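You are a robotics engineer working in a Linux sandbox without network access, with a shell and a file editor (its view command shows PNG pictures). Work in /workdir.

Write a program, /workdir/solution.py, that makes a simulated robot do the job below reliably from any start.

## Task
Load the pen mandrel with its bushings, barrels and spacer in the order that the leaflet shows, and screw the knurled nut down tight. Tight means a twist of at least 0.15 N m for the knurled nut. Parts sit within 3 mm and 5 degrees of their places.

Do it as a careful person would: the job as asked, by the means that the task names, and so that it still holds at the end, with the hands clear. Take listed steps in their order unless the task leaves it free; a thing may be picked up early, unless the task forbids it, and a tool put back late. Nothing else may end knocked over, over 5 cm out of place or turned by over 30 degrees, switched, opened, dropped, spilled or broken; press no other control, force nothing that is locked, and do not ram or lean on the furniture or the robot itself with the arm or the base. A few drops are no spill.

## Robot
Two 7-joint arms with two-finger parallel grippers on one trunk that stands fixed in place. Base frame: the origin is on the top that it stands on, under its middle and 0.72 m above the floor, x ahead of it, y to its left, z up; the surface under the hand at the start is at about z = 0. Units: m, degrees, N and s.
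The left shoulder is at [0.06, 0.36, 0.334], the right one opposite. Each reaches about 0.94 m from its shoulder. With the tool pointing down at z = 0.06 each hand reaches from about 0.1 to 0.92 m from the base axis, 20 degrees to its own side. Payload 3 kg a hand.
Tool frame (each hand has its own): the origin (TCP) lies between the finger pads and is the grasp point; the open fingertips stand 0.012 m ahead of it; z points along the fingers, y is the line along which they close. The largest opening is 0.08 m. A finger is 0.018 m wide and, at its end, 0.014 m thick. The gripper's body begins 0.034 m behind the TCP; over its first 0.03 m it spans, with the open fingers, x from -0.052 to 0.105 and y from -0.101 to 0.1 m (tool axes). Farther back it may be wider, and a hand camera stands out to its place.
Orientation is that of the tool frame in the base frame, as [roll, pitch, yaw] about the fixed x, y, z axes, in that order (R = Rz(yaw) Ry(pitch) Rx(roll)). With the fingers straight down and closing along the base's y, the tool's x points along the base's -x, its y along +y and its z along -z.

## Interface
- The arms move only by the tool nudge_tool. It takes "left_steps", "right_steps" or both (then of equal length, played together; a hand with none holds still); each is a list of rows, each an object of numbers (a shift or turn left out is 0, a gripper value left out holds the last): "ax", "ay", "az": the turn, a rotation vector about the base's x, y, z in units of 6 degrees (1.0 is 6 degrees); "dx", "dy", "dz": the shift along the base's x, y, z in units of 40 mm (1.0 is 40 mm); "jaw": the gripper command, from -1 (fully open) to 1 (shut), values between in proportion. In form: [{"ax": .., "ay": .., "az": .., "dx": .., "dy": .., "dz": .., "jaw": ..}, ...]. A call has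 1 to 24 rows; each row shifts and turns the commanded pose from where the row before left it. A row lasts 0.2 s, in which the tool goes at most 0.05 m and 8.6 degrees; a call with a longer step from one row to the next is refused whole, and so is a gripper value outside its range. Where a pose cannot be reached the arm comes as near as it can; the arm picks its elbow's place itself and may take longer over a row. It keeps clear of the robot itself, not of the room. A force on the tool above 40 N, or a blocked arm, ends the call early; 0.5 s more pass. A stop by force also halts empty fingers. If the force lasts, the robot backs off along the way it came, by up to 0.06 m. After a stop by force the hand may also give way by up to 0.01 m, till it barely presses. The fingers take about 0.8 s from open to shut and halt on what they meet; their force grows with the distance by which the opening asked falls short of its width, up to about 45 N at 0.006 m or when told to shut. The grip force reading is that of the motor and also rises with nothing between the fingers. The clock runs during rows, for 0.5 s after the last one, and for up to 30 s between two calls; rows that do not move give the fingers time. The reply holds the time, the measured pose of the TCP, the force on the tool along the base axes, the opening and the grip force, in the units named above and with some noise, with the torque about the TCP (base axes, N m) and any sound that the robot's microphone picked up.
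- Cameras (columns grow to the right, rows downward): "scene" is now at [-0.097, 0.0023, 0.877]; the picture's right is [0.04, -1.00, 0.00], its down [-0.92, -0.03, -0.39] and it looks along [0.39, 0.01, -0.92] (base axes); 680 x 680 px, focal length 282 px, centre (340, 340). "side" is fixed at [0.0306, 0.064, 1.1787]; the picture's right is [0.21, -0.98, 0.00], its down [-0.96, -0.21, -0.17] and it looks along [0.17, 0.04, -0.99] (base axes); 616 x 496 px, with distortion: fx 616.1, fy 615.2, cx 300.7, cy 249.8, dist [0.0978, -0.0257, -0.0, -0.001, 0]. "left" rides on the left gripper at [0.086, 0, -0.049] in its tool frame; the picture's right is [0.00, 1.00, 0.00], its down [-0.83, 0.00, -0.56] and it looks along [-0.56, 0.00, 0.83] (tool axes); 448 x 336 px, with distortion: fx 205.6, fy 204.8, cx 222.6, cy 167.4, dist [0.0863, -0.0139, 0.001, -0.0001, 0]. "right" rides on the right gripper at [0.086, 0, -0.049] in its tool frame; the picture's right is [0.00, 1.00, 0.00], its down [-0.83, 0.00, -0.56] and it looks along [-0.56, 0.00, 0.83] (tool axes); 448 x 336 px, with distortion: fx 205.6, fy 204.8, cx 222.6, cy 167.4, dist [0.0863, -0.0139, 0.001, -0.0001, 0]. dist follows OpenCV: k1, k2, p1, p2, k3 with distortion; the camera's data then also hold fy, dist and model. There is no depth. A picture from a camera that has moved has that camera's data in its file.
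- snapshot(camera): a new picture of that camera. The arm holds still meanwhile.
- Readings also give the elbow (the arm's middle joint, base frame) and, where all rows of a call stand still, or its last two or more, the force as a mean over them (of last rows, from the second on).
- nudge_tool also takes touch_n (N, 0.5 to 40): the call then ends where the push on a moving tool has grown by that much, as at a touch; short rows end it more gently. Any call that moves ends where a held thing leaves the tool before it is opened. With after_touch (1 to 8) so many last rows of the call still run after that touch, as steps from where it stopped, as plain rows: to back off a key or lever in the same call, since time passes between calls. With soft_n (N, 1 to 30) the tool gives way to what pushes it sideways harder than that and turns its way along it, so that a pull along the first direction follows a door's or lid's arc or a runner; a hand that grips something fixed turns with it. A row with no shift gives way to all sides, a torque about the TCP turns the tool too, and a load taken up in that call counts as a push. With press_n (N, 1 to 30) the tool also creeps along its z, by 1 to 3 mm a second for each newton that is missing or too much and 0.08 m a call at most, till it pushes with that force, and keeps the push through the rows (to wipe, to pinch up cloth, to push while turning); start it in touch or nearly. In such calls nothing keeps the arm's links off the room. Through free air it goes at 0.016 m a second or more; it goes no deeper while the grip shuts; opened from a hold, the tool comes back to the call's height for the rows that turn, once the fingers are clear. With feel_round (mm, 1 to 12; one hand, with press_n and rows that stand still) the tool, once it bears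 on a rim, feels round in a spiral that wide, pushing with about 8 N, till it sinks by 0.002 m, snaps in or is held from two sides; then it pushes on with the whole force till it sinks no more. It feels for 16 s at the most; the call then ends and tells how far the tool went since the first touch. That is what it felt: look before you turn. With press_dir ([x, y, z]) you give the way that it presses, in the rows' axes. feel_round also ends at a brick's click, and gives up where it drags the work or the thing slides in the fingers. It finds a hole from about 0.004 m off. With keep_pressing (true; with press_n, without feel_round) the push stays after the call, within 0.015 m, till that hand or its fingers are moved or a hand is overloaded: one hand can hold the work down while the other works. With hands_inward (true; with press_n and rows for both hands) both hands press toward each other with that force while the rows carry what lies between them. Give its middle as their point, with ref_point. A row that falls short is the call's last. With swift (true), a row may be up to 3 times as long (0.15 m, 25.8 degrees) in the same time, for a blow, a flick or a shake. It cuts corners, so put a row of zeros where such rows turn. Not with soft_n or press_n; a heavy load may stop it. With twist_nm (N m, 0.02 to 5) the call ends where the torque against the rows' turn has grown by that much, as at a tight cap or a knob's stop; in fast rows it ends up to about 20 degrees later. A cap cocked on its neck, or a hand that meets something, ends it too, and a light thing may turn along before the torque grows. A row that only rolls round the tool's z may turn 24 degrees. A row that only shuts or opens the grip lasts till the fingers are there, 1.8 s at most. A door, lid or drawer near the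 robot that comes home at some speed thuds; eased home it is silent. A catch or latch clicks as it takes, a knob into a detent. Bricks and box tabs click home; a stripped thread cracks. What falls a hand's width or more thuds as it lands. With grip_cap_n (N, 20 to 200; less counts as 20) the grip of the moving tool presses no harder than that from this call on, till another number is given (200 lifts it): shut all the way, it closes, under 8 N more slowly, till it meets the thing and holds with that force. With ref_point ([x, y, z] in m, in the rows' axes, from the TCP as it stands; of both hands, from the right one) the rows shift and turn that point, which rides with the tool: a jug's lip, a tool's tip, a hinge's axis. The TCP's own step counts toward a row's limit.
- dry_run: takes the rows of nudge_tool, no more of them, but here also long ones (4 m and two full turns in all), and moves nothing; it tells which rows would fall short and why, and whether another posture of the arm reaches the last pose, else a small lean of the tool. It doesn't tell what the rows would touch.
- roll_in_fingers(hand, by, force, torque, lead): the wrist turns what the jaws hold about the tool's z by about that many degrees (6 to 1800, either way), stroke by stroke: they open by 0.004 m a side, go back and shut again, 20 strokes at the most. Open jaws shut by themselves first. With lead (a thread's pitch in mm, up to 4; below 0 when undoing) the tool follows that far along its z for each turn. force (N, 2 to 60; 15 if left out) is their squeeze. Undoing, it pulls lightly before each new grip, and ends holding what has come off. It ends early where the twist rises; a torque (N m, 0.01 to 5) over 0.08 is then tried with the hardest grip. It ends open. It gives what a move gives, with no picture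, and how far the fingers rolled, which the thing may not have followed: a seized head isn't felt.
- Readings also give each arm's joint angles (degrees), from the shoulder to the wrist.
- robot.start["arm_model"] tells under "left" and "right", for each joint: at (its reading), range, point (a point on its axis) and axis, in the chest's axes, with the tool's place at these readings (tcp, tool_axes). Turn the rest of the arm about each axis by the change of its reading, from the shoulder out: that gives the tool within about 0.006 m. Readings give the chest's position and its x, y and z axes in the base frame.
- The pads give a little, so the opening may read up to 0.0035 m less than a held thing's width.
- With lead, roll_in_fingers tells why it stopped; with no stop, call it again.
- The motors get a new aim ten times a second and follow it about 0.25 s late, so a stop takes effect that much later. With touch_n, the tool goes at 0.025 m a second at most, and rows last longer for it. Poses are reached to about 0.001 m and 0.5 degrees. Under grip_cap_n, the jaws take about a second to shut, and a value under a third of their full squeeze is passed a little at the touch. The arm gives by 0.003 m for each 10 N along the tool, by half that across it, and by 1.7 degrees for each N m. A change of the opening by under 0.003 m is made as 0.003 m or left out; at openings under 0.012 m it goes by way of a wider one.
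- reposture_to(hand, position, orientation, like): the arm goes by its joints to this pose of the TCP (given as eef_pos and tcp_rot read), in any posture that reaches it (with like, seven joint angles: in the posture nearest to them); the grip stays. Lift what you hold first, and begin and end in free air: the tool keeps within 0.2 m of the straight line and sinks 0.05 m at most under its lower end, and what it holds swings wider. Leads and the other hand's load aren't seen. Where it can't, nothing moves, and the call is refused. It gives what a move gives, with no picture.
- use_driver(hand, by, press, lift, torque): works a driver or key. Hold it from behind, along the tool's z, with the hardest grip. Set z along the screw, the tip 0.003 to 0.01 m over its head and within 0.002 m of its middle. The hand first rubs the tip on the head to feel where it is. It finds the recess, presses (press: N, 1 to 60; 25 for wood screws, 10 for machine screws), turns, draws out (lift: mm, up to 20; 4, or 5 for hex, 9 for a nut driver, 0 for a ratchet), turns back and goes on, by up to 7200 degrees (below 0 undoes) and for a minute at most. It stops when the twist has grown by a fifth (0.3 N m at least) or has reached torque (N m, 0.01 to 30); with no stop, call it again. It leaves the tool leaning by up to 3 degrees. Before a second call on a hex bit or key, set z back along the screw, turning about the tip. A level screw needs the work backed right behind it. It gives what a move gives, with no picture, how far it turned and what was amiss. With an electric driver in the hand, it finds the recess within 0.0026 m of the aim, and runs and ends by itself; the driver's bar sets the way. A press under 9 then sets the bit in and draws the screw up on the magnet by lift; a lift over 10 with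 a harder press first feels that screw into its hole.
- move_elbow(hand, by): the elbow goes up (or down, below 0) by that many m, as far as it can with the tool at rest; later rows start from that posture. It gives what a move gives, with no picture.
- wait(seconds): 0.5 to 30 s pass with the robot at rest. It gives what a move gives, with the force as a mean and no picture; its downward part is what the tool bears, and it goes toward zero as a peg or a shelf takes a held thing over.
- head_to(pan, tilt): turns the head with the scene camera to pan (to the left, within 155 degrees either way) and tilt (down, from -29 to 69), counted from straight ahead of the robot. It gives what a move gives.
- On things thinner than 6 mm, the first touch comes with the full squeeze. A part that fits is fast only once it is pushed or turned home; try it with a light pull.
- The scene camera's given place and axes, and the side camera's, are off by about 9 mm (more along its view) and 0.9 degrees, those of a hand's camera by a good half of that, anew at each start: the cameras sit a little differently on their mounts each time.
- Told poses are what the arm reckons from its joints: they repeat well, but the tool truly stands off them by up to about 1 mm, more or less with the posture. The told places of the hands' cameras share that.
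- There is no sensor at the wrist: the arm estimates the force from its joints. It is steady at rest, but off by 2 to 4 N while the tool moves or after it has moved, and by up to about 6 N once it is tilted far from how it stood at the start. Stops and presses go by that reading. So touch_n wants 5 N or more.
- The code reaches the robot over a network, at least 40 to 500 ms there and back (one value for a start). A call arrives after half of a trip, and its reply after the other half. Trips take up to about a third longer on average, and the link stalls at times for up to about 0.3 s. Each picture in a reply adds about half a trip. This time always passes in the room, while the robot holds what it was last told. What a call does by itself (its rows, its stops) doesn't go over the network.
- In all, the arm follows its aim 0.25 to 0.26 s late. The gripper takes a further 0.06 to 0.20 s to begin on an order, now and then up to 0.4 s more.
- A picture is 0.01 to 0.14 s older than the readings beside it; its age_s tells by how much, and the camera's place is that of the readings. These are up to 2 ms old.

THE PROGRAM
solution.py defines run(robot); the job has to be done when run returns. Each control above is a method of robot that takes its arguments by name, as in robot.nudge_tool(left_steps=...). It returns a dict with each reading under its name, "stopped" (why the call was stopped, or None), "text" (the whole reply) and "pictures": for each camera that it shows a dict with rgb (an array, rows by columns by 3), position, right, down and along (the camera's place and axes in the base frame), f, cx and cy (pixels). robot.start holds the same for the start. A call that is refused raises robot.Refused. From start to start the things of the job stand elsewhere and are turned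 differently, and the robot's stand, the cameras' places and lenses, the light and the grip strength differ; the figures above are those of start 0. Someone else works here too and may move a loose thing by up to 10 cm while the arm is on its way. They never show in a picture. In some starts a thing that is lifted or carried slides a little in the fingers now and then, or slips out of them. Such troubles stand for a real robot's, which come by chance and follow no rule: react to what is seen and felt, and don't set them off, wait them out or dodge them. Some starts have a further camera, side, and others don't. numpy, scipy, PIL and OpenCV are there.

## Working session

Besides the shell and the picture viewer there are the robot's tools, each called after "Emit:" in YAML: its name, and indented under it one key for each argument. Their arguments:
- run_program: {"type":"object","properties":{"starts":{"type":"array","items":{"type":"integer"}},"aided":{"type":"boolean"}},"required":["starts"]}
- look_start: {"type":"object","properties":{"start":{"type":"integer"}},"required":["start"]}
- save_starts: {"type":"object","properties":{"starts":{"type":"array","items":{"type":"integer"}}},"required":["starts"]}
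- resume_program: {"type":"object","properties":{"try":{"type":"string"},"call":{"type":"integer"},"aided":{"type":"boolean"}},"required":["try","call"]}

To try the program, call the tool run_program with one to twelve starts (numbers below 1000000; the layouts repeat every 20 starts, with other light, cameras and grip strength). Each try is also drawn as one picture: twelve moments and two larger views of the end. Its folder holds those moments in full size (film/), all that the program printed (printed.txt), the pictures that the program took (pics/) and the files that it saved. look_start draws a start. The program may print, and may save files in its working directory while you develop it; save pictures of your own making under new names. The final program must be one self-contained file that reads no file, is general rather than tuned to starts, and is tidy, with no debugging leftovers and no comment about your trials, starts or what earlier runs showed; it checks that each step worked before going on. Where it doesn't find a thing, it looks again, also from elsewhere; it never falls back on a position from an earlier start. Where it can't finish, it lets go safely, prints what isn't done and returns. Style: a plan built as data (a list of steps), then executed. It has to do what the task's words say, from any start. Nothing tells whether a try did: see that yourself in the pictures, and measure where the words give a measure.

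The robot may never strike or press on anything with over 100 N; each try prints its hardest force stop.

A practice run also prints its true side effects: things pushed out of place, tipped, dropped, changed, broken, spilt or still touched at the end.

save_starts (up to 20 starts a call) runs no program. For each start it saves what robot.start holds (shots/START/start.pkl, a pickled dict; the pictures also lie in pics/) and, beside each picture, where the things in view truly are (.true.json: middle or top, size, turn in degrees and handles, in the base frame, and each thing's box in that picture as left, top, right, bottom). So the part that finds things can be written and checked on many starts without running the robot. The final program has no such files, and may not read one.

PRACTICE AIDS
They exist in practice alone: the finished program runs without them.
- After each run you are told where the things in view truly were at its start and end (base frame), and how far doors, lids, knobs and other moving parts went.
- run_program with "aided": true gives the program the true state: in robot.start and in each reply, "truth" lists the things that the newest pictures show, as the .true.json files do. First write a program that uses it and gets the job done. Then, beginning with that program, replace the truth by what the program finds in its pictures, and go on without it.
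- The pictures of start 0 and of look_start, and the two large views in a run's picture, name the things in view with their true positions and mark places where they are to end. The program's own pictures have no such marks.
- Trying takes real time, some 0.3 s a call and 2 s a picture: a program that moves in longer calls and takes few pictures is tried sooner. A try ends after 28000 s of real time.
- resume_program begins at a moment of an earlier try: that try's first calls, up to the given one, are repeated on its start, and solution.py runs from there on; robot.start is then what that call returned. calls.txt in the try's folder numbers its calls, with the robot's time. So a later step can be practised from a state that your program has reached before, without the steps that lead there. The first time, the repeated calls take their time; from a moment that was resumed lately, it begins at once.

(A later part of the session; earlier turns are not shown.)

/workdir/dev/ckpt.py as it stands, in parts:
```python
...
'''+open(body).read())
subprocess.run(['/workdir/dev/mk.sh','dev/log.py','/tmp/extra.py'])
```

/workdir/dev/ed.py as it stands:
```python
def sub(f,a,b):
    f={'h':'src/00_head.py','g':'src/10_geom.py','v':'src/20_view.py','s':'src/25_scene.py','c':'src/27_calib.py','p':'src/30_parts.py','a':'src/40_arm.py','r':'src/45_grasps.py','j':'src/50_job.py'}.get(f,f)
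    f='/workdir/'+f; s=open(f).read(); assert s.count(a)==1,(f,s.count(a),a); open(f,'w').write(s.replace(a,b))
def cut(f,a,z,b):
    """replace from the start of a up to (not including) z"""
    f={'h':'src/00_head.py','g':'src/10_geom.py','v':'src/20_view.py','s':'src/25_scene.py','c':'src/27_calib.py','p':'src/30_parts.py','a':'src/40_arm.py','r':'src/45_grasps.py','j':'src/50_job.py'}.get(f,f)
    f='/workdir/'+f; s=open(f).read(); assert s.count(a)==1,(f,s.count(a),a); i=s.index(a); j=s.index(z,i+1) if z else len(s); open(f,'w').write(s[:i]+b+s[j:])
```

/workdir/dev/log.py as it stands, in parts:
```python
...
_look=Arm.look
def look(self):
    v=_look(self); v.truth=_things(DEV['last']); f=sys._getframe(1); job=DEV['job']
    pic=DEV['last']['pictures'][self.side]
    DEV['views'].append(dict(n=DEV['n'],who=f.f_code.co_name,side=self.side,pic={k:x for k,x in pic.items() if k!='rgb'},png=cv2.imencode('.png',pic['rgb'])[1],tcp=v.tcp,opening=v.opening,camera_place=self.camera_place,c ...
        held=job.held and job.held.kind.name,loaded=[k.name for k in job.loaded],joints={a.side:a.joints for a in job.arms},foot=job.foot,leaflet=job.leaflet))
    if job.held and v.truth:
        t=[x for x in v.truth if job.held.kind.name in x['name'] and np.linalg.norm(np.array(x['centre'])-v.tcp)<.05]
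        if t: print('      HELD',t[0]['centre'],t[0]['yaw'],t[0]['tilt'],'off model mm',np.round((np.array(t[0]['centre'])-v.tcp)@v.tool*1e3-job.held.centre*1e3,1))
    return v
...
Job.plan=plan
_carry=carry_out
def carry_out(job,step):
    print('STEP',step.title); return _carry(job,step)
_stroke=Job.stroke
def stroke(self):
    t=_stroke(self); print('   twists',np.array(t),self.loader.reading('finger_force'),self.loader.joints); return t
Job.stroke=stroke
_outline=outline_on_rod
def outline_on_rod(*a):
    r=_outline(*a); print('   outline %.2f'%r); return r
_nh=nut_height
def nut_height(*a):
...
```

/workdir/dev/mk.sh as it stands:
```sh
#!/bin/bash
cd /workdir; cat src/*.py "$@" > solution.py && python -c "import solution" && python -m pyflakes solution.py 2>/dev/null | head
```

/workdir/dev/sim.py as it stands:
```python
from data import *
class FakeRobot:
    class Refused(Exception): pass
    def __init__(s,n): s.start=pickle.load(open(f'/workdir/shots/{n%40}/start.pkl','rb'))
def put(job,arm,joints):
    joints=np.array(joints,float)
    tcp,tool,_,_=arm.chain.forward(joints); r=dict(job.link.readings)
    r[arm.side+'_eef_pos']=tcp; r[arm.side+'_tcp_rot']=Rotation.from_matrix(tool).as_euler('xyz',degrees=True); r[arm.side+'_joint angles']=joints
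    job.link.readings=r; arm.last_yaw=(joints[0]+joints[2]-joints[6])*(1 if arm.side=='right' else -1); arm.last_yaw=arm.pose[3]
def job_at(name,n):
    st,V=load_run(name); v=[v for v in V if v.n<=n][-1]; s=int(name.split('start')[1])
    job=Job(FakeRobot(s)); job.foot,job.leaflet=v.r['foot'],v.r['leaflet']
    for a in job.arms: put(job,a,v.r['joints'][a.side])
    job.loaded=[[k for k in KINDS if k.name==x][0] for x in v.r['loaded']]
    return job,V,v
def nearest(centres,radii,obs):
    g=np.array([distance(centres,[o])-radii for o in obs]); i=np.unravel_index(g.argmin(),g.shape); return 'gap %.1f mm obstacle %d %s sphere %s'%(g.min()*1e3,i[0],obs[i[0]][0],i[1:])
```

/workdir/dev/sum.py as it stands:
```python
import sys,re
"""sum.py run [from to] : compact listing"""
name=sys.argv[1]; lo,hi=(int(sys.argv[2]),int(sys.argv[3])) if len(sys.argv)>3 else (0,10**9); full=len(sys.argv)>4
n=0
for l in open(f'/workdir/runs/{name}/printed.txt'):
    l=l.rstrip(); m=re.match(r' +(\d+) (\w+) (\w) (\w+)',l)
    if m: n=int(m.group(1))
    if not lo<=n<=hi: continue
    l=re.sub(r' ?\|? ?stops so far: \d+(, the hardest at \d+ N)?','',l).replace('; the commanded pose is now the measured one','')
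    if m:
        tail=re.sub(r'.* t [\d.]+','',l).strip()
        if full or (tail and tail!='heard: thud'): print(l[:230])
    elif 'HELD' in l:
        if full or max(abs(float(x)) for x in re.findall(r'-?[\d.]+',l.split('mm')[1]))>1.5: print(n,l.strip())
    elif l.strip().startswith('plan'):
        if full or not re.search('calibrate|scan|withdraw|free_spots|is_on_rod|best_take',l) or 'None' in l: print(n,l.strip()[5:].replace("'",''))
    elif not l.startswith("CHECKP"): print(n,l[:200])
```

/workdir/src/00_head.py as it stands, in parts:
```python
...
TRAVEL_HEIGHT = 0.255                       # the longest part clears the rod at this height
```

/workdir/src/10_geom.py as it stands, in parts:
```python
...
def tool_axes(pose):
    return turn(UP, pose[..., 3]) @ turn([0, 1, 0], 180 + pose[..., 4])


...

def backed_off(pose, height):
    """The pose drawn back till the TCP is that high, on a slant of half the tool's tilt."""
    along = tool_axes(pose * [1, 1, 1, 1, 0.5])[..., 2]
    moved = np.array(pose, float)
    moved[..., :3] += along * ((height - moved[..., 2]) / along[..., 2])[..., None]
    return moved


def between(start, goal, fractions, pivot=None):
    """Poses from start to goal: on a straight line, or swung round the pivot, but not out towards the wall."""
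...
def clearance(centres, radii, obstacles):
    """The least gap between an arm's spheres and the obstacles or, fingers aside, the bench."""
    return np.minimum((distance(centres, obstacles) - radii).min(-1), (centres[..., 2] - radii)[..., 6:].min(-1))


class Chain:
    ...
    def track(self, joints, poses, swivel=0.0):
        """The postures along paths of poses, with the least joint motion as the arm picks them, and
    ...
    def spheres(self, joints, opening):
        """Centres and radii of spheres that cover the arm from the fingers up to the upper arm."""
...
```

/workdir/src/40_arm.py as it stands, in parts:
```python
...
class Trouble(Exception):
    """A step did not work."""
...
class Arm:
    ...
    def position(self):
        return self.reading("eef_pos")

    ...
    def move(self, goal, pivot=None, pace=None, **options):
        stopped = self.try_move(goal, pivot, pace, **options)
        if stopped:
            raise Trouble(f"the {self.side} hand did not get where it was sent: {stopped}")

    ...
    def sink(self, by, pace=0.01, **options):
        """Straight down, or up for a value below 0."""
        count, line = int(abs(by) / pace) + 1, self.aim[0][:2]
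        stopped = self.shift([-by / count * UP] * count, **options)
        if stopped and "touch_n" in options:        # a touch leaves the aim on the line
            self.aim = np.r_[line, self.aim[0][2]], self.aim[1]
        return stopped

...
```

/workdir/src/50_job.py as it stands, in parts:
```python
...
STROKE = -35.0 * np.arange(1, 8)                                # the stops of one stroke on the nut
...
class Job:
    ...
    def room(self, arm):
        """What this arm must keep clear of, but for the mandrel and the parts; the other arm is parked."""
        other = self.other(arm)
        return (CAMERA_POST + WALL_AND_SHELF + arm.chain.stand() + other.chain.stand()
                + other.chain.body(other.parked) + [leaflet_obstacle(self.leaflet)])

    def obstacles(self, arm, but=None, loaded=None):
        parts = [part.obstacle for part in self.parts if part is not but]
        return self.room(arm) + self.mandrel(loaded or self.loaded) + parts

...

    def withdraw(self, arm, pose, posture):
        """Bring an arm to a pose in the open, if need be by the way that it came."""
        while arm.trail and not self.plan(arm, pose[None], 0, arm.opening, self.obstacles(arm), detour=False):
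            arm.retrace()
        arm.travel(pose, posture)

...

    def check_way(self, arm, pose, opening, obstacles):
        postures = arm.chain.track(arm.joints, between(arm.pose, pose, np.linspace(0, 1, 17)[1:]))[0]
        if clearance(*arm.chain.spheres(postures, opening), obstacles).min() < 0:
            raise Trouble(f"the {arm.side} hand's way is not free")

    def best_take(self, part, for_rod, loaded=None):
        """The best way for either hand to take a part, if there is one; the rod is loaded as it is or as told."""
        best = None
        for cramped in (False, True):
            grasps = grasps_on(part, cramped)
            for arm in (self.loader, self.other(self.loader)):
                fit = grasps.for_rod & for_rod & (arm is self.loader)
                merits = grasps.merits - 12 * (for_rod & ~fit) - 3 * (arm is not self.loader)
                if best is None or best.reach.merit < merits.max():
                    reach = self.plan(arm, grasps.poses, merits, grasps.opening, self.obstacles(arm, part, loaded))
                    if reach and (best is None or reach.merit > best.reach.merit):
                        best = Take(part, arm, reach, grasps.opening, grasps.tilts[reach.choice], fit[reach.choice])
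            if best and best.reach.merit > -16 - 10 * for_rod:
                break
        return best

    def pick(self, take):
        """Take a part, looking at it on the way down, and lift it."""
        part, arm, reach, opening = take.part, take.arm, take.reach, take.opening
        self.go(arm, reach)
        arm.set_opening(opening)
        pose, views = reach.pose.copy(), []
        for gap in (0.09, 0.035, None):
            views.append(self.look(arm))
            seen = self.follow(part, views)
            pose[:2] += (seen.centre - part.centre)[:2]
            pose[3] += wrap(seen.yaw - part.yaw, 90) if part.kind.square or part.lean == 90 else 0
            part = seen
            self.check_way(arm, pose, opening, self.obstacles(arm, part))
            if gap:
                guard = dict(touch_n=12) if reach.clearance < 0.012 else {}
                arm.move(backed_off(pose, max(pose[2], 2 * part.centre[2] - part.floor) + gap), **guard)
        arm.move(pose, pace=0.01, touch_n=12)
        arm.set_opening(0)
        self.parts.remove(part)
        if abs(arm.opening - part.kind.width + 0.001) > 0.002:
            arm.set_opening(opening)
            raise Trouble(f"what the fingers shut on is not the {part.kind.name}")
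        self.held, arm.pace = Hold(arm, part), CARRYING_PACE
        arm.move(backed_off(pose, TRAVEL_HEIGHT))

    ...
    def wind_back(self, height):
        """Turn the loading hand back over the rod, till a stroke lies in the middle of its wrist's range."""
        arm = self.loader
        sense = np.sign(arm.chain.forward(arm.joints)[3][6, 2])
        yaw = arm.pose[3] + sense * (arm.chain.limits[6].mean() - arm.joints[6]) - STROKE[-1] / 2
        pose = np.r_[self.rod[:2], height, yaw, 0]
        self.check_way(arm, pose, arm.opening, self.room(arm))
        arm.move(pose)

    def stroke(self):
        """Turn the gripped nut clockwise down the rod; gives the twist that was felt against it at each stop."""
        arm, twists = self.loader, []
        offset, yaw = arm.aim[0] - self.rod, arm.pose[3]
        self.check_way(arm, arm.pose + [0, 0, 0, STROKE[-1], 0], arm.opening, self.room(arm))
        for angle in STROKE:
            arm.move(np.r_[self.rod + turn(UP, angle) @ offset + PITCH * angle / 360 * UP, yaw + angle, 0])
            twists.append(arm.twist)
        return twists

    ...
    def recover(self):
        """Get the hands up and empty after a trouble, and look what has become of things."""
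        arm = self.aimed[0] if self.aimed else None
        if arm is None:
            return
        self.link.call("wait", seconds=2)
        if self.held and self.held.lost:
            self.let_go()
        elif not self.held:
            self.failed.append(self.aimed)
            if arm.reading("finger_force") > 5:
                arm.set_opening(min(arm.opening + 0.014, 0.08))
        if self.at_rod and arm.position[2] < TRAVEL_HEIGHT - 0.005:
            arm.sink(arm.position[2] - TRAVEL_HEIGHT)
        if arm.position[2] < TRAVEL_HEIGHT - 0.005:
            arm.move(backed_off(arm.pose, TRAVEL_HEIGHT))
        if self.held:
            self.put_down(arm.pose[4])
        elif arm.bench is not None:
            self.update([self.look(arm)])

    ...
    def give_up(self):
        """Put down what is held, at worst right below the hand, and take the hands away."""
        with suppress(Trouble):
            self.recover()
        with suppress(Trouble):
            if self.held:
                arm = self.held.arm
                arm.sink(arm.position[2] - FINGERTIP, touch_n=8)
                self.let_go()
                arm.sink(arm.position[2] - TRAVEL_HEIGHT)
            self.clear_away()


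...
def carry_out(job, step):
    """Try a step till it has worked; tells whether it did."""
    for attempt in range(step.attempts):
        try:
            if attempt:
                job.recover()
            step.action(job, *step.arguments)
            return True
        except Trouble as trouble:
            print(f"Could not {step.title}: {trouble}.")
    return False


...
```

```bash
cd /workdir/dev && cat > t16.py <<'E'
from sim import *
job,V,v=job_at('015_start15',280)
print(v.n,job.foot,job.leaflet,[k.name for k in job.loaded],v.r['joints'])
for t in v.r['truth']: print(t['name'],t['centre'],t.get('yaw'),t.get('tilt'))
arm=job.arms[0]; print(arm.pose)
obs=job.obstacles(arm)
for slant in (0,0.5,1):
    pose=arm.pose; along=tool_axes(pose*[1,1,1,1,slant])[:,2]; g=pose.copy(); g[:3]+=along*(TRAVEL_HEIGHT-pose[2])/along[2]
    P=arm.chain.track(arm.joints,between(pose,g,np.linspace(0,1,17)))[0]
    print(slant,np.round(clearance(*arm.chain.spheres(P,.03),obs)*1e3)); print(nearest(*arm.chain.spheres(P,.03),obs))
E
python t16.py
```

```text
279 [ 0.201 -0.05  -0.301] [ 0.455 -0.026  1.04 ] ['steel bushing', 'long walnut barrel', 'brass bushing', 'short maple barrel', 'steel bushing'] {'left': array([ 62.9,  25.2,   4.3, 123. , -38.4,  74.3, -23.6]), 'right': array([-24.2, -37.8,   0.4, 146.9,   0.3,  70.9,   0.1])}
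steel bushing [0.2, -0.05, 0.161] -131.0 0
long walnut barrel [0.2, -0.05, 0.074] 92.0 0
brass bushing [0.2, -0.05, 0.107] 83.0 0
short maple barrel [0.2, -0.05, 0.133] -91.0 0
steel bushing [0.2, -0.05, 0.041] -142.0 0
mandrel spacer [0.346, 0.036, 0.008] 168.0 90
knurled nut [0.325, -0.302, 0.007] -72.0 0
pen mandrel leaflet [0.548, -0.023, 0.133] -89.0 0
ash turning square [0.605, -0.27, 0.62] -85.0 0
[   0.327   -0.004    0.107 -116.161   49.699]
0 [-8. -4. -1.  1.  4.  8. 14. 21. 28. 36. 44. 53. 61. 69. 77. 84. 93.]
gap -7.5 mm obstacle 42 [ 0.201 -0.05   0.134] sphere (np.int64(0), np.int64(17))
0.5 [-8. -7. -6. -9. -7. -3.  4.  8. 12. 18. 26. 34. 40. 39. 39. 39. 40.]
gap -8.5 mm obstacle 38 [ 0.201 -0.05   0.092] sphere (np.int64(3), np.int64(17))
1 [ -8. -11. -14. -15. -11. -16.  -7.   6.   5.  -2.  -8. -13. -16. -18. -18. -21. -22.]
gap -21.7 mm obstacle 15 [ 0.06  -0.36   0.334] sphere (np.int64(16), np.int64(35))
```

```bash
cd /workdir/dev && cat > e5.py <<'E'
from ed import *
sub('g','''def backed_off(pose, height):
    """The pose drawn back till the TCP is that high, on a slant of half the tool's tilt."""
    along = tool_axes(pose * [1, 1, 1, 1, 0.5])[..., 2]''','''def backed_off(pose, height, slant=0.5):
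    """The pose drawn back till the TCP is that high, on a slant that is this share of the tool's tilt."""
    along = tool_axes(pose * [1, 1, 1, 1, slant])[..., 2]''')
cut('j','''    def check_way(self, arm, pose, opening, obstacles):''','''    def best_take''','')
sub('j','''    def withdraw(self, arm, pose, posture):''','''    def check_way(self, arm, way, obstacles):
        if arm.gaps_along(way, obstacles).min() < 0:
            raise Trouble(f"the {arm.side} hand's way is not free")

    def rise(self, arm):
        """Bring a hand up from wherever it has stopped: straight off the rod, else by the freest slant."""
        if arm.position[2] < TRAVEL_HEIGHT - 0.005:
            goals = [backed_off(arm.pose, TRAVEL_HEIGHT, slant) for slant in ((0,) if self.at_rod else (0.5, 0, 1))]
            arm.move(max(goals, key=lambda goal: np.minimum(arm.gaps_along([goal], self.obstacles(arm)), 0.002).sum()))

    def withdraw(self, arm, pose, posture):''')
sub('a','''    def look(self):''','''    def gaps_along(self, way, obstacles):
        """The arm's clearance all along a way that leads straight from here through these poses."""
        poses = [between(start, goal, np.linspace(0, 1, 17)[1:]) for start, goal in zip([self.pose, *way], way)]
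        postures = self.chain.track(self.joints, np.concatenate(poses))[0]
        return clearance(*self.chain.spheres(postures, self.opening), obstacles)

    def look(self):''')
sub('j','''            self.check_way(arm, pose, opening, self.obstacles(arm, part))
            if gap:
                guard = dict(touch_n=12) if reach.clearance < 0.012 else {}
                arm.move(backed_off(pose, max(pose[2], 2 * part.centre[2] - part.floor) + gap), **guard)
        arm.move(pose, pace=0.01, touch_n=12)
''','''            halt = backed_off(pose, max(pose[2], 2 * part.centre[2] - part.floor) + gap) if gap else pose
            self.check_way(arm, [halt, pose], self.obstacles(arm, part))
            guard = dict(touch_n=12) if reach.clearance < 0.012 or not gap else {}
            arm.move(halt, pace=None if gap else 0.01, **guard)
''')
sub('j','for gap in (0.09, 0.035, None):','for gap in (0.09, 0.035, 0):')
sub('j','self.check_way(arm, pose, arm.opening, self.room(arm))','self.check_way(arm, [pose], self.room(arm))')
sub('j','self.check_way(arm, arm.pose + [0, 0, 0, STROKE[-1], 0], arm.opening, self.room(arm))','self.check_way(arm, [arm.pose + [0, 0, 0, STROKE[-1], 0]], self.room(arm))')
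sub('j','''        if self.at_rod and arm.position[2] < TRAVEL_HEIGHT - 0.005:
            arm.sink(arm.position[2] - TRAVEL_HEIGHT)
        if arm.position[2] < TRAVEL_HEIGHT - 0.005:
            arm.move(backed_off(arm.pose, TRAVEL_HEIGHT))
''','''        self.rise(arm)
''')
sub('j','''        except Trouble as trouble:
            print(f"Could not {step.title}: {trouble}.")''','''        except Exception as trouble:
            print(f"Could not {step.title}: {trouble}.")''')
sub('j','''        with suppress(Trouble):
            self.recover()
        with suppress(Trouble):
            if self.held:''','''        with suppress(Exception):
            self.recover()
        with suppress(Exception):
            if self.held:''')
sub('dev/log.py','''_carry=carry_out
def carry_out(job,step):
    print('STEP',step.title); return _carry(job,step)''','''_carry=carry_out
import traceback
def _traced(f):
    def g(*a):
        try: return f(*a)
        except Trouble: raise
        except Exception: print('BUG',traceback.format_exc()); raise
    return g
Job.recover=_traced(Job.recover)
def carry_out(job,step):
    print('STEP',step.title); return _carry(job,replace(step,action=_traced(step.action)))''')
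E
python e5.py && cd .. && dev/mk.sh dev/log.py && grep -n "def pick" -A28 src/50_job.py
```

```text
251:    def pick(self, take):
252-        """Take a part, looking at it on the way down, and lift it."""
253-        part, arm, reach, opening = take.part, take.arm, take.reach, take.opening
254-        self.go(arm, reach)
255-        arm.set_opening(opening)
256-        pose, views = reach.pose.copy(), []
257-        for gap in (0.09, 0.035, 0):
258-            views.append(self.look(arm))
259-            seen = self.follow(part, views)
260-            pose[:2] += (seen.centre - part.centre)[:2]
261-            pose[3] += wrap(seen.yaw - part.yaw, 90) if part.kind.square or part.lean == 90 else 0
262-            part = seen
263-            halt = backed_off(pose, max(pose[2], 2 * part.centre[2] - part.floor) + gap) if gap else pose
264-            self.check_way(arm, [halt, pose], self.obstacles(arm, part))
265-            guard = dict(touch_n=12) if reach.clearance < 0.012 or not gap else {}
266-            arm.move(halt, pace=None if gap else 0.01, **guard)
267-        arm.set_opening(0)
268-        self.parts.remove(part)
269-        if abs(arm.opening - part.kind.width + 0.001) > 0.002:
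270-            arm.set_opening(opening)
271-            raise Trouble(f"what the fingers shut on is not the {part.kind.name}")
272-        self.held, arm.pace = Hold(arm, part), CARRYING_PACE
273-        arm.move(backed_off(pose, TRAVEL_HEIGHT))
274-
275-    def check_hold(self):
276-        if self.held.lost or self.held.has_slid():
277-            raise Trouble(f"the {self.held.kind.name} has moved in the fingers")
278-
279-    def free_spots(self, arm):
```

Emit:
run_program:
  starts: [0,3,23,4]
  aided: true

```text
start 0: the program ran to its end; ended at 1041 s after 566 calls; force stops 0; side effects: none; picture: runs/031_start0/film.png
truly, at the start (base frame, m): steel bushing middle [0.161, 0.152, 0.007], turned -148.0 degrees; long walnut barrel middle [0.128, -0.167, 0.027], turned 45.0 degrees; brass bushing middle [0.317, 0.338, 0.006], turned -6.0 degrees; short maple barrel middle [0.124, 0.26, 0.021], turned -130.0 degrees; steel bushing middle [0.334, 0.101, 0.007], turned -31.0 degrees; mandrel spacer middle [0.325, -0.069, 0.006], turned 131.0 degrees; knurled nut middle [0.174, -0.065, 0.007], turned -161.0 degrees; ash turning square middle [0.655, -0.07, 0.62], turned -85.0 degrees
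truly, at the end (base frame, m): steel bushing middle [0.25, 0.15, 0.161], turned 136.0 degrees; long walnut barrel middle [0.25, 0.15, 0.075], turned -3.0 degrees; brass bushing middle [0.25, 0.15, 0.107], turned 157.0 degrees; short maple barrel middle [0.25, 0.15, 0.133], turned 87.0 degrees; steel bushing middle [0.25, 0.15, 0.041], turned -131.0 degrees; mandrel spacer middle [0.25, 0.15, 0.174], turned 151.0 degrees; knurled nut middle [0.25, 0.15, 0.187], turned -134.0 degrees
3.1, 4.7, 0.9] Tz 0.29 w 0.0226 t 1028.7 
   twists [0.29 0.23 0.21 0.09 0.2  0.38 0.29] 45.3 [ 67.   10.3   2.5 127.5  -0.4  42.2  76.4]
  560 nudg r tighten [250.3, 150.5, 194.3] [-179.6, -0.1, 172.9] F [2.7, 2.8, 0.3] Tz 0.03 w 0.0368 t 1029.7 
   nut height 0.1794
  562 nudg r tighten [251.1, 150.5, 255.6] [-179.7, 0.0, 172.9] F [3.5, -0.3, -1.4] Tz -0.16 w 0.0368 t 1031.3 
STEP take the hands clear
      plan right withdraw 1 ([0.38, -0.5, 0.38, -24.0, 0.0], 'gap 78 merit -1') 0.1s
  563 nudg r withdraw [379.6, -480.2, 374.5] [-179.9, -0.1, 157.0] F [1.6, 0.9, 0.7] Tz -0.17 w 0.0368 t 1036.6 
  564 nudg r withdraw [379.7, -500.4, 379.3] [-179.9, -0.1, 156.1] F [0.7, 0.2, 0.8] Tz -0.02 w 0.0368 t 1037.6 
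  565 repo r withdraw [379.8, -500.5, 379.7] [-180.0, 0.3, 156.1] F [1.3, 1.0, 0.5] Tz 0.02 w 0.0368 t 1039.1 
  566 repo r withdraw [380.2, -500.2, 380.0] [-180.0, 0.3, 156.2] F [0.0, -0.1, 0.6] Tz -0.01 w 0.0368 t 1040.7 
The mandrel is loaded and the nut is tight.
real s 938 
                                                                                                                                                                                                                                                                                                                                                                                                                                                                                                                                                                                                                                                                                                                                                                                                                                                                                                                                                                                                                                                                                                                                                                                                                                                                                                                                                                                                                                                                                                                                                            .

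start 3: the program ran to its end; ended at 1050 s after 499 calls; force stops 0; side effects: none; picture: runs/031_start3/film.png
truly, at the start (base frame, m): steel bushing middle [0.223, 0.164, 0.007], turned -77.0 degrees; long walnut barrel middle [0.12, -0.224, 0.027], turned 32.0 degrees; brass bushing middle [0.301, 0.042, 0.006], turned 175.0 degrees; short maple barrel middle [0.15, 0.26, 0.021], turned 148.0 degrees; steel bushing middle [0.279, -0.192, 0.007], turned -22.0 degrees; mandrel spacer middle [0.465, -0.129, 0.006], turned -173.0 degrees; knurled nut middle [0.111, -0.066, 0.007], turned -10.0 degrees; ash turning square middle [0.605, -0.22, 0.62], turned -85.0 degrees; cedar turning square middle [0.605, -0.14, 0.62], turned -88.0 degrees; cherry turning square middle [0.605, 0.03, 0.62], turned -94.0 degrees; oak turning square middle [0.605, -0.05, 0.62], turned -91.0 degrees; pen mandrel leaflet middle [0.533, 0.129, 0.133], turned -79.0 degrees
truly, at the end (base frame, m): steel bushing middle [0.2, 0.0, 0.161], turned -110.0 degrees; long walnut barrel middle [0.2, 0.0, 0.074], turned -179.0 degrees; brass bushing middle [0.2, 0.0, 0.107], turned 131.0 degrees; short maple barrel middle [0.2, 0.0, 0.133], turned -180.0 degrees; steel bushing middle [0.2, 0.0, 0.041], turned -32.0 degrees; mandrel spacer middle [0.2, 0.0, 0.174], turned -9.0 degrees; knurled nut middle [0.349, -0.088, 0.012], turned -30.0 degrees; pen mandrel leaflet middle [0.533, 0.129, 0.133], turned -79.0 degrees; ash turning square middle [0.605, -0.22, 0.62], turned -85.0 degrees
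the thread: nudge_tool was refused: row 1 steps farther than a row can; nothing moved.
  485 wait r recover [379.9, -500.0, 379.7] [180.0, -0.1, 155.9] F [-1.5, -1.6, -0.2] Tz 0.09 w 0.08 t 1033.3 stops so far: 1
      plan left best_take 231 ([0.348, -0.087, 0.014, -117.9, 0.0], 'gap 38 merit -51') 0.7s
      plan right best_take 231 ([0.348, -0.087, 0.014, 62.1, 0.0], 'gap 38 merit -51') 0.8s
      plan left best_take 4347 ([0.348, -0.087, 0.014, -117.9, 0.0], 'gap 38 merit -51') 5.7s
      plan right best_take 4347 ([0.348, -0.087, 0.014, 62.1, 0.0], 'gap 38 merit -51') 5.3s
      plan left withdraw 1 None 0.0s
Could not start the nut on the thread: nudge_tool was refused: row 1 steps farther than a row can; nothing moved.
  487 wait r recover [380.0, -499.9, 379.7] [180.0, -0.1, 155.9] F [-1.5, -1.7, -0.2] Tz 0.12 w 0.08 t 1049.1 stops so far: 1
      plan left withdraw 1 None 0.0s
Not done: start the nut on the thread; screw the nut down tight; take the hands clear.
real s 991 
                                                                                                                                                                                                                                                                                                                                                                                                                                                                                                                                                                                                                                                                                                                                                                                                                                                                                                                                                                                                                                                                                                                                                                                                                                                                                                                                                                                                                                                          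                                                                                                  .

start 23: the program ran to its end; ended at 861 s after 463 calls; force stops 0; side effects: none; picture: runs/031_start23/film.png
truly, at the start (base frame, m): steel bushing middle [0.223, 0.164, 0.007], turned -77.0 degrees; long walnut barrel middle [0.12, -0.224, 0.027], turned 32.0 degrees; brass bushing middle [0.301, 0.042, 0.006], turned 175.0 degrees; short maple barrel middle [0.15, 0.26, 0.021], turned 148.0 degrees; steel bushing middle [0.279, -0.192, 0.007], turned -22.0 degrees; mandrel spacer middle [0.465, -0.129, 0.006], turned -173.0 degrees; knurled nut middle [0.111, -0.066, 0.007], turned -10.0 degrees; ash turning square middle [0.605, -0.22, 0.62], turned -85.0 degrees; cedar turning square middle [0.605, -0.14, 0.62], turned -88.0 degrees; oak turning square middle [0.605, -0.05, 0.62], turned -91.0 degrees; pen mandrel leaflet middle [0.533, 0.129, 0.133], turned -79.0 degrees; cherry turning square middle [0.605, 0.03, 0.62], turned -94.0 degrees
truly, at the end (base frame, m): steel bushing middle [0.2, 0.0, 0.161], turned -100.0 degrees; long walnut barrel middle [0.2, 0.0, 0.075], turned 0.0 degrees; brass bushing middle [0.2, 0.0, 0.107], turned 126.0 degrees; short maple barrel middle [0.2, 0.0, 0.133], turned 179.0 degrees; steel bushing middle [0.2, 0.0, 0.041], turned -24.0 degrees; mandrel spacer middle [0.2, 0.0, 0.174], turned -160.0 degrees; knurled nut middle [0.2, 0.0, 0.187], turned -21.0 degrees; ash turning square middle [0.605, -0.22, 0.62], turned -85.0 degrees
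8, 0.4, -22.0] F [0.2, 3.6, 0.8] Tz 0.25 w 0.0231 t 845.8 
  457 nudg l stroke [200.1, 0.2, 194.9] [-179.8, 0.4, -57.0] F [0.7, 3.6, 1.2] Tz 0.29 w 0.0231 t 847.8 
   twists [0.24 0.08 0.2  0.16 0.1  0.25 0.29] 33.5 [  72.6  -14.1   -4.   157.2   -1.8   37.3 -166.9]
  458 nudg l tighten [200.1, 0.2, 194.9] [-179.8, 0.4, -57.1] F [-2.1, 1.0, 0.9] Tz 0.15 w 0.037 t 849.2 
   nut height 0.179
  460 nudg l tighten [199.6, -0.3, 254.4] [-179.8, 0.4, -57.1] F [-1.7, -0.5, -0.5] Tz -0.03 w 0.037 t 850.7 
STEP take the hands clear
      plan left withdraw 1 ([0.38, 0.5, 0.38, 24.0, 0.0], 'gap 70 merit -0') 0.1s
  461 nudg l withdraw [379.8, 263.7, 327.3] [-180.0, 0.1, 94.3] F [0.3, -1.0, 0.3] Tz 0.12 w 0.037 t 856.0 
  462 nudg l withdraw [380.0, 500.0, 380.0] [-179.8, 0.2, -155.8] F [-2.2, 0.9, 0.0] Tz -0.09 w 0.037 t 860.0 
  463 repo l withdraw [379.7, 500.0, 380.0] [-179.8, 0.2, -155.9] F [-0.6, 0.4, -0.6] Tz -0.01 w 0.037 t 860.9 
The mandrel is loaded and the nut is tight.
real s 802 
                                                                                                                                                                                                                                                                                                                                                                                                                                                                                                                                                                                                                                                                                                                                                                                                                                                                                                                                                                                                                                                                                                                                                                                                                                                                                                                                                                                                                                                          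                                                                                                  .

start 4: the program ran to its end; ended at 772 s after 410 calls; force stops 0; side effects: none; picture: runs/031_start4/film.png
truly, at the start (base frame, m): steel bushing middle [0.299, -0.01, 0.007], turned 58.0 degrees; long walnut barrel middle [0.276, 0.205, 0.027], turned 85.0 degrees; brass bushing middle [0.337, 0.075, 0.006], turned 24.0 degrees; short maple barrel middle [0.194, 0.213, 0.021], turned -120.0 degrees; steel bushing middle [0.303, 0.169, 0.007], turned -146.0 degrees; mandrel spacer middle [0.154, -0.028, 0.006], turned -135.0 degrees; knurled nut middle [0.346, 0.006, 0.007], turned 116.0 degrees; cherry turning square middle [0.605, 0.13, 0.62], turned -94.0 degrees; cedar turning square middle [0.605, -0.04, 0.62], turned -88.0 degrees; oak turning square middle [0.605, 0.05, 0.62], turned -91.0 degrees; pen mandrel leaflet middle [0.538, 0.175, 0.133], turned -84.0 degrees
truly, at the end (base frame, m): steel bushing middle [0.2, 0.1, 0.041], turned 114.0 degrees; long walnut barrel middle [0.2, 0.1, 0.074], turned 180.0 degrees; brass bushing middle [0.2, 0.1, 0.107], turned 43.0 degrees; short maple barrel middle [0.2, 0.1, 0.133], turned 180.0 degrees; steel bushing middle [0.2, 0.1, 0.161], turned -129.0 degrees; mandrel spacer middle [0.2, 0.1, 0.174], turned 157.0 degrees; knurled nut middle [0.2, 0.1, 0.187], turned -74.0 degrees
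.4, 0.4] Tz 0.19 w 0.0225 t 759.7 
  404 nudg r stroke [200.7, 99.8, 194.5] [180.0, 0.0, 177.1] F [-1.2, -5.8, 3.9] Tz 0.29 w 0.0225 t 761.7 
   twists [0.19 0.15 0.18 0.1  0.04 0.19 0.29] 42.1 [ 38.4   1.2  34.6 140.1  -1.   38.9  76.6]
  405 nudg r tighten [200.7, 99.8, 194.5] [180.0, -0.1, 176.5] F [-0.6, -1.9, 0.0] Tz -0.03 w 0.0366 t 762.8 
   nut height 0.17859999999999998
  407 nudg r tighten [200.5, 100.3, 255.4] [180.0, 0.0, 176.5] F [-1.1, -1.3, -1.2] Tz -0.19 w 0.0366 t 764.5 
STEP take the hands clear
      plan right withdraw 1 ([0.38, -0.5, 0.38, -24.0, 0.0], 'gap 78 merit -0') 0.1s
  408 nudg r withdraw [379.8, -500.6, 380.3] [-180.0, 0.1, 156.1] F [-1.0, -1.0, 0.2] Tz 0.02 w 0.0366 t 769.6 
  409 repo r withdraw [379.7, -500.3, 380.1] [-180.0, 0.0, 156.1] F [-0.7, -0.9, 0.7] Tz -0.07 w 0.0366 t 770.9 
  410 repo r withdraw [379.6, -500.2, 380.0] [-180.0, 0.0, 156.1] F [-0.3, -0.9, 0.3] Tz -0.01 w 0.0366 t 772.2 
The mandrel is loaded and the nut is tight.
real s 694 
                                                                                                                                                                                                                                                                                                                                                                                                                                                                                                                                                                                                                                                                                                                                                                                                                                                                                                                                                                                                                                                                                                                                                                                                                                                                                                                                                                                                                                                          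                                                                                                  .
```

```bash
cd /workdir && python dev/sum.py 031_start3 | cut -c1-220 | awk 'NR>0' | grep -v "best_take" | tail -80
```

```text
4 STEP find the mandrel and the leaflet
5 STEP calibrate the hands' cameras
66 STEP find the parts
66 STEP make room round the rod
66 STEP load the steel bushing
   78 nudg l pick [277.9, -192.0, 98.9] [-179.9, -0.1, 110.0] F [0.2, 1.1, -0.2] Tz -0.04 w 0.0 t 145.8 stopped in row 4 (left hand): the held thing left the tool
78 Could not load the steel bushing: the left hand did not get where it was sent: stopped in row 4 (left hand): the held thing left the tool.
92 left reach_for_rod 49 ([0.2, 0.0, 0.16, -75.126, 0.0], gap 51 merit -0) 0.4s
   94 nudg l go [199.9, 0.4, 254.8] [179.9, 0.0, 104.9] F [0.2, -1.0, 1.4] Tz -0.17 w 0.0 t 175.1 heard: thud | stopped in row 13 (left hand): the held thing left the tool
94 Could not load the steel bushing: the left hand did not get where it was sent: stopped in row 13 (left hand): the held thing left the tool.
101    outline 0.33
103 STEP load the long walnut barrel
114 left reach_for_rod 9 ([0.2, -0.0, 0.16, -180.126, -30.0], gap 59 merit -5) 0.1s
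116 Could not load the long walnut barrel: the long walnut barrel has moved in the fingers.
118 left put_down 180 ([0.351, -0.098, 0.046, -120.0, -30.0], gap 37 merit -1) 0.4s
120 HELD [0.356, -0.09, 0.062] 60.0 0 off model mm [ 1.9  0.1 -1.2]
131    outline 0.05
  144 nudg l pick [349.7, -98.6, 195.3] [179.9, 0.0, 149.1] F [-0.5, 0.8, -1.1] Tz -0.14 w 0.0 t 258.8 heard: thud | stopped in row 8 (left hand): the held thing left the tool
144 Could not load the long walnut barrel: the left hand did not get where it was sent: stopped in row 8 (left hand): the held thing left the tool.
158 left put_down 180 ([0.352, -0.097, 0.039, -120.0, -40.0], gap 10 merit -11) 0.8s
180 left reach_for_rod 9 ([0.2, 0.0, 0.16, -90.126, 0.0], gap 70 merit -1) 0.1s
193    outline 0.95
195 STEP load the brass bushing
205 left reach_for_rod 49 ([0.2, -0.0, 0.16, -75.126, 0.0], gap 74 merit -0) 0.4s
220    outline 1.06
222 STEP load the short maple barrel
232 left reach_for_rod 9 ([0.2, -0.0, 0.16, -0.126, 50.0], gap 104 merit -3) 0.1s
247    outline 0.34
249 STEP load the steel bushing
259 Could not load the steel bushing: what the fingers shut on is not the steel bushing.
272 Could not load the steel bushing: the steel bushing has moved in the fingers.
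274 left put_down 180 ([0.35, -0.101, 0.014, -60.0, 10.1], gap 43 merit -0) 0.7s
276 HELD [0.352, -0.103, 0.042] -97.0 0 off model mm [-1.8  0.1  3.9]
  278 nudg l put_down touch_n=8 [350.2, -101.2, 14.6] [179.9, -10.0, 120.2] F [-2.0, 0.6, 3.5] Tz 0.11 w 0.0123 t 506.4 stopped in row 8 (left hand): the force on the tool changed by as much as was asked; the commanded p
293 left reach_for_rod 49 ([0.2, -0.0, 0.16, -75.126, 0.0], gap 74 merit -0) 0.5s
306    outline 0.23
308 STEP load the spacer
318 left reach_for_rod 49 ([0.2, -0.0, 0.16, -75.126, 10.0], gap 50 merit -0) 0.4s
  320 nudg l go [247.4, -40.9, 254.9] [179.7, -10.1, 101.6] F [0.1, -0.7, 1.1] Tz 0.01 w 0.0 t 569.6 heard: thud | stopped in row 14 (left hand): the held thing left the tool
320 Could not load the spacer: the left hand did not get where it was sent: stopped in row 14 (left hand): the held thing left the tool.
326    outline 0.05
  340 nudg l pick [281.8, -53.8, 138.3] [179.8, 20.0, -9.9] F [-0.2, -1.2, 0.2] Tz -0.04 w 0.0 t 599.4 stopped in row 7 (left hand): the held thing left the tool
340 Could not load the spacer: the left hand did not get where it was sent: stopped in row 7 (left hand): the held thing left the tool.
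  355 nudg l pick [289.4, -35.9, 255.0] [179.9, 14.8, 0.1] F [-0.9, -0.9, 2.1] Tz -0.03 w 0.0 t 631.7 heard: thud | stopped in row 12 (left hand): the held thing left the tool
355 Could not load the spacer: the left hand did not get where it was sent: stopped in row 12 (left hand): the held thing left the tool.
368 left reach_for_rod 49 ([0.2, -0.0, 0.16, -75.126, -10.0], gap 68 merit -1) 0.3s
385    outline 0.72
387 STEP start the nut on the thread
398 left put_down 180 ([0.35, -0.1, 0.015, -60.0, 15.0], gap 42 merit -0) 0.6s
  417 nudg l pick [350.2, -100.2, 126.9] [-179.9, 0.0, 120.1] F [-1.3, -2.1, -0.6] Tz -0.14 w 0.0 t 735.8 stopped in row 6 (left hand): the held thing left the tool
417 Could not start the nut on the thread: the left hand did not get where it was sent: stopped in row 6 (left hand): the held thing left the tool.
425 Could not start the nut on the thread: the knurled nut is not as it was last seen.
  435 nudg l pick touch_n=12 [388.5, -91.9, 97.7] [179.7, 29.9, 127.4] F [-1.5, 0.9, 0.2] Tz 0.16 w 0.037 t 786.9 the left forearm leant on something, up to 17 N | stopped in row 1 (left hand): the arm was blocked
435 Could not start the nut on the thread: the left hand did not get where it was sent: stopped in row 1 (left hand): the arm was blocked.
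450 left put_down 180 ([0.355, -0.092, 0.016, 60.0, 50.0], gap 7 merit -21) 0.8s
  456 nudg l put_down touch_n=8 [358.4, -88.4, 32.2] [-179.5, -50.3, -120.6] F [-4.3, -3.7, 7.8] Tz 0.19 w 0.0193 t 851.8 | stopped in row 7 (left hand): the force on the tool changed by as much as was asked; the command
465 Could not start the nut on the thread: the left hand did not get where it was sent: it fell short.
468 Could not start the nut on the thread: reposture_to was refused: it found no way there; nothing moved.
469 left withdraw 1 None 0.0s
469 Could not start the nut on the thread: nudge_tool was refused: row 1 steps farther than a row can; nothing moved.
471 left withdraw 1 None 0.0s
471 Could not start the nut on the thread: nudge_tool was refused: row 1 steps farther than a row can; nothing moved.
473 left withdraw 1 None 0.0s
473 Could not start the nut on the thread: nudge_tool was refused: row 1 steps farther than a row can; nothing moved.
475 left withdraw 1 None 0.0s
475 Could not start the nut on the thread: nudge_tool was refused: row 1 steps farther than a row can; nothing moved.
477 left withdraw 1 None 0.0s
477 Could not start the nut on the thread: nudge_tool was refused: row 1 steps farther than a row can; nothing moved.
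479 left withdraw 1 None 0.0s
479 Could not start the nut on the thread: nudge_tool was refused: row 1 steps farther than a row can; nothing moved.
481 left withdraw 1 None 0.0s
481 Could not start the nut on the thread: nudge_tool was refused: row 1 steps farther than a row can; nothing moved.
483 left withdraw 1 None 0.0s
483 Could not start the nut on the thread: nudge_tool was refused: row 1 steps farther than a row can; nothing moved.
485 left withdraw 1 None 0.0s
485 Could not start the nut on the thread: nudge_tool was refused: row 1 steps farther than a row can; nothing moved.
487 left withdraw 1 None 0.0s
487 Not done: start the nut on the thread; screw the nut down tight; take the hands clear.
487 real s 991
487                                                                                                                                                                                                         
```

```bash
cd /workdir && python dev/sum.py 031_start3 387 470 f | cut -c1-200 | grep -v "free_spots" | sed 's/ F \[.*\] Tz [-0-9.]*//'
```

```text
  387 nudg l is_on_rod [170.9, 74.9, 255.1] [179.9, 0.0, 111.2] w 0.08 t 681.1
387 STEP start the nut on the thread
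387 left best_take 792 ([0.11, -0.066, 0.016, -90.0, 20.0], gap 9 merit -26) 1.0s
387 right best_take 792 ([0.11, -0.066, 0.016, 180.0, -20.0], gap 6 merit -43) 0.9s
387 left best_take 6624 ([0.11, -0.066, 0.015, 7.5, 15.0], gap 14 merit -23) 2.8s
387 right best_take 6624 ([0.11, -0.066, 0.016, 180.0, -20.0], gap 6 merit -43) 5.2s
  388 nudg l go [141.5, -61.7, 255.2] [-179.9, -15.2, -172.5] w 0.08 t 694.1
  389 repo l go [141.7, -61.8, 255.3] [-179.9, -15.2, -172.7] w 0.08 t 695.3
  390 nudg l pick [141.6, -61.7, 255.2] [-179.9, -15.2, -172.6] w 0.0358 t 696.5
  392 nudg l pick [121.7, -63.4, 105.3] [-179.9, -15.2, -172.7] w 0.0358 t 698.6
  394 nudg l pick [114.6, -65.4, 50.7] [-179.9, -15.2, -172.6] w 0.0358 t 700.2
  396 nudg l pick touch_n=12 [110.6, -66.3, 15.2] [-179.9, -15.2, -172.7] w 0.0358 t 703.1
  397 nudg l pick [110.6, -66.3, 15.1] [-179.9, -15.2, -172.7] w 0.0226 t 704.1
  398 nudg l pick [142.4, -61.9, 255.4] [-179.9, -15.2, -172.6] w 0.0226 t 707.1
398 left put_down 180 ([0.35, -0.1, 0.015, -60.0, 15.0], gap 42 merit -0) 0.6s
  399 nudg l go [366.2, -127.2, 254.6] [180.0, -14.7, 120.1] w 0.0226 t 712.8
  400 nudg l put_down [352.6, -104.1, 49.7] [180.0, -14.8, 120.1] w 0.0226 t 715.6
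400 HELD [0.352, -0.104, 0.042] -77.0 0 off model mm [ 0.4 -0.5 -0.3]
  402 nudg l put_down touch_n=8 [350.2, -100.6, 15.4] [180.0, -14.9, 120.1] w 0.0226 t 718.1
  403 nudg l let_go [350.2, -100.6, 15.4] [180.0, -14.9, 120.1] w 0.0367 t 719.1
  404 nudg l put_down [354.1, -107.0, 74.7] [180.0, -14.8, 120.2] w 0.0367 t 720.7
  406 nudg l put_down [365.9, -127.5, 255.1] [180.0, -14.8, 120.2] w 0.0367 t 722.8
406 left best_take 792 ([0.35, -0.1, 0.014, -60.0, 0.0], gap 42 merit -0) 1.1s
  408 nudg l go [349.5, -100.2, 255.4] [-179.9, -0.1, 120.1] w 0.0367 t 725.8
  409 nudg l pick [349.6, -100.2, 255.3] [-179.9, -0.2, 120.1] w 0.0367 t 726.6
  411 nudg l pick [350.1, -100.3, 104.3] [-179.9, -0.2, 120.1] w 0.0367 t 728.7
  413 nudg l pick [350.5, -99.7, 48.6] [-179.9, -0.2, 120.1] w 0.0367 t 730.4
  415 nudg l pick touch_n=12 [350.1, -100.3, 13.5] [-179.9, -0.2, 120.1] w 0.0367 t 733.2
  416 nudg l pick [350.1, -100.3, 13.6] [-179.9, -0.2, 120.1] w 0.0228 t 734.3
  417 nudg l pick [350.2, -100.2, 126.9] [-179.9, 0.0, 120.1] w 0.0 t 735.8 stopped in row 6 (left hand): the held thing left the tool
417 Could not start the nut on the thread: the left hand did not get where it was sent: stopped in row 6 (left hand): the held thing left the tool.
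  418 wait r recover [380.0, -499.8, 379.7] [-180.0, -0.1, 155.9] w 0.08 t 738.4
  419 nudg l let_go [350.3, -100.1, 126.8] [-179.9, -0.2, 120.1] w 0.037 t 739.6
  420 nudg l rise [350.5, -99.8, 255.4] [-179.9, -0.1, 120.1] w 0.037 t 741.4
420 left best_take 792 ([0.401, -0.108, 0.014, -20.0, 0.0], gap 39 merit -0) 1.0s
  422 nudg l go [401.0, -107.8, 254.8] [179.8, -0.1, 160.2] w 0.037 t 744.8
  423 nudg l pick [400.8, -107.8, 254.9] [179.9, 0.0, 160.1] w 0.037 t 745.6
  425 nudg l pick [400.6, -107.2, 104.2] [179.9, -0.1, 160.1] w 0.037 t 747.6
425 Could not start the nut on the thread: the knurled nut is not as it was last seen.
  427 wait r recover [380.0, -499.9, 379.7] [-180.0, -0.1, 155.9] w 0.08 t 750.7
  428 nudg l rise [400.4, -107.2, 255.4] [179.9, 0.0, 160.1] w 0.037 t 752.4
428 left best_take 792 ([0.402, -0.109, 0.016, -50.0, -30.0], gap 8 merit -34) 1.8s
428 right best_take 792 ([0.402, -0.109, 0.016, 100.0, -30.0], gap 8 merit -39) 1.5s
428 left best_take 6624 ([0.402, -0.109, 0.016, -52.5, -30.0], gap 8 merit -33) 9.8s
428 right best_take 6624 ([0.402, -0.109, 0.016, 97.5, -30.0], gap 8 merit -39) 9.2s
  430 nudg l go [362.4, -58.3, 255.5] [179.7, 30.0, 127.3] w 0.037 t 777.0
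  431 nudg l pick [362.5, -58.3, 255.4] [179.7, 29.9, 127.4] w 0.037 t 777.8
  433 nudg l pick touch_n=12 [386.6, -89.1, 106.1] [179.7, 29.9, 127.4] w 0.037 t 785.2
  435 nudg l pick touch_n=12 [388.5, -91.9, 97.7] [179.7, 29.9, 127.4] w 0.037 t 786.9 the left forearm leant on something, up to 17 N | stopped in row 1 (left hand): the ar
435 Could not start the nut on the thread: the left hand did not get where it was sent: stopped in row 1 (left hand): the arm was blocked.
  436 wait r recover [379.9, -500.0, 379.7] [-180.0, -0.1, 155.9] w 0.08 t 789.5
  437 nudg l rise [362.0, -57.6, 255.6] [-179.8, 30.0, 127.6] w 0.037 t 791.4
437 left best_take 792 ([0.402, -0.108, 0.016, -10.0, -30.0], gap 8 merit -36) 1.5s
437 right best_take 792 ([0.402, -0.108, 0.016, 100.0, -30.0], gap 8 merit -39) 1.3s
437 left best_take 6624 ([0.402, -0.108, 0.016, -7.5, -30.0], gap 8 merit -35) 8.5s
437 right best_take 6624 ([0.402, -0.108, 0.016, 97.5, -30.0], gap 8 merit -39) 9.0s
  439 nudg l go [337.5, -99.8, 255.5] [180.0, 30.2, 172.8] w 0.037 t 814.4
  440 repo l go [337.7, -99.8, 255.6] [180.0, 30.2, 172.7] w 0.037 t 815.9
  441 repo l go [337.9, -100.0, 255.4] [180.0, 30.2, 172.7] w 0.037 t 818.2
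  442 nudg l pick [338.0, -99.9, 255.4] [180.0, 30.2, 172.7] w 0.037 t 819.0
  444 nudg l pick touch_n=12 [378.3, -104.5, 106.2] [180.0, 30.2, 172.7] w 0.037 t 826.4
  446 nudg l pick touch_n=12 [393.2, -107.2, 51.4] [180.0, 30.1, 172.7] w 0.037 t 830.0
  448 nudg l pick touch_n=12 [402.7, -108.6, 16.5] [180.0, 30.1, 172.7] w 0.037 t 832.8
  449 nudg l pick [402.7, -108.6, 16.6] [180.0, 30.1, 172.7] w 0.0226 t 833.8
  450 nudg l pick [338.2, -100.2, 255.2] [180.0, 30.2, 172.7] w 0.0226 t 837.0
450 left put_down 180 ([0.355, -0.092, 0.016, 60.0, 50.0], gap 7 merit -21) 0.8s
  451 nudg l go [410.6, 5.1, 255.7] [-179.7, -50.2, -120.3] w 0.0226 t 843.1
  452 repo l go [410.4, 4.8, 254.8] [-179.8, -50.1, -120.4] w 0.0226 t 844.6
  453 repo l go [410.4, 4.8, 254.7] [-179.8, -50.1, -120.4] w 0.0226 t 846.3
  454 nudg l put_down [362.7, -77.9, 50.2] [-179.8, -50.1, -120.4] w 0.0226 t 849.5
454 HELD [0.358, -0.086, 0.05] -40.0 100 off model mm [ 0.7 -0.  -0.8]
  456 nudg l put_down touch_n=8 [358.4, -88.4, 32.2] [-179.5, -50.3, -120.6] w 0.0193 t 851.8 | stopped in row 7 (left hand): the force on the tool changed by as much as wa
  457 nudg l let_go [358.2, -88.4, 32.2] [-179.5, -50.3, -120.6] w 0.0374 t 853.5
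  458 nudg l put_down [368.3, -65.2, 76.8] [179.3, -49.8, -119.1] w 0.0374 t 854.9
  460 nudg l put_down [409.6, 6.3, 251.8] [179.3, -49.7, -119.1] w 0.0374 t 856.9
460 left best_take 231 ([0.348, -0.088, 0.016, -109.5, 50.0], gap 8 merit -42) 0.7s
460 right best_take 231 ([0.348, -0.088, 0.014, 58.5, 0.0], gap 40 merit -51) 0.7s
460 left best_take 4347 ([0.348, -0.088, 0.016, -113.5, 50.0], gap 8 merit -41) 3.7s
460 right best_take 4347 ([0.348, -0.088, 0.014, 58.5, 0.0], gap 40 merit -51) 5.8s
460 left withdraw 1 ([0.33, 0.05, 0.255, -49.0, 0.0], gap 20 merit -3) 0.1s
  462 nudg l withdraw [328.7, 51.7, 251.5] [179.9, 0.3, 131.4] w 0.0374 t 872.8
  463 repo l withdraw [329.8, 50.5, 255.0] [180.0, 0.2, 131.0] w 0.0374 t 874.4
  464 repo l withdraw [330.0, 49.9, 255.7] [-180.0, 0.3, 130.9] w 0.0374 t 875.9
  465 nudg l go [308.4, -171.3, 254.7] [-179.9, -46.6, 70.9] w 0.0374 t 879.0
465 Could not start the nut on the thread: the left hand did not get where it was sent: it fell short.
  466 wait r recover [379.9, -500.0, 379.7] [180.0, -0.1, 155.9] w 0.08 t 881.6
466 left best_take 231 ([0.348, -0.087, 0.016, -117.9, 50.0], gap 8 merit -48) 0.9s
466 right best_take 231 ([0.348, -0.087, 0.014, 62.1, 0.0], gap 38 merit -51) 0.8s
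466 left best_take 4347 ([0.348, -0.087, 0.016, -117.9, 50.0], gap 8 merit -48) 3.8s
466 right best_take 4347 ([0.348, -0.087, 0.014, 62.1, 0.0], gap 38 merit -51) 5.8s
  468 nudg l go [299.5, -182.2, 256.0] [179.7, -49.0, 64.6] w 0.0374 t 895.4
468 Could not start the nut on the thread: reposture_to was refused: it found no way there; nothing moved.
  469 wait r recover [379.9, -500.0, 379.7] [180.0, -0.1, 155.9] w 0.08 t 898.2
469 left best_take 231 ([0.349, -0.087, 0.014, -121.5, 0.0], gap 40 merit -51) 0.7s
469 right best_take 231 ([0.349, -0.087, 0.014, 58.5, 0.0], gap 40 merit -51) 0.8s
469 left best_take 4347 ([0.349, -0.087, 0.014, -121.5, 0.0], gap 40 merit -51) 5.5s
469 right best_take 4347 ([0.349, -0.087, 0.014, 58.5, 0.0], gap 40 merit -51) 6.3s
469 left withdraw 1 None 0.0s
469 Could not start the nut on the thread: nudge_tool was refused: row 1 steps farther than a row can; nothing moved.
```

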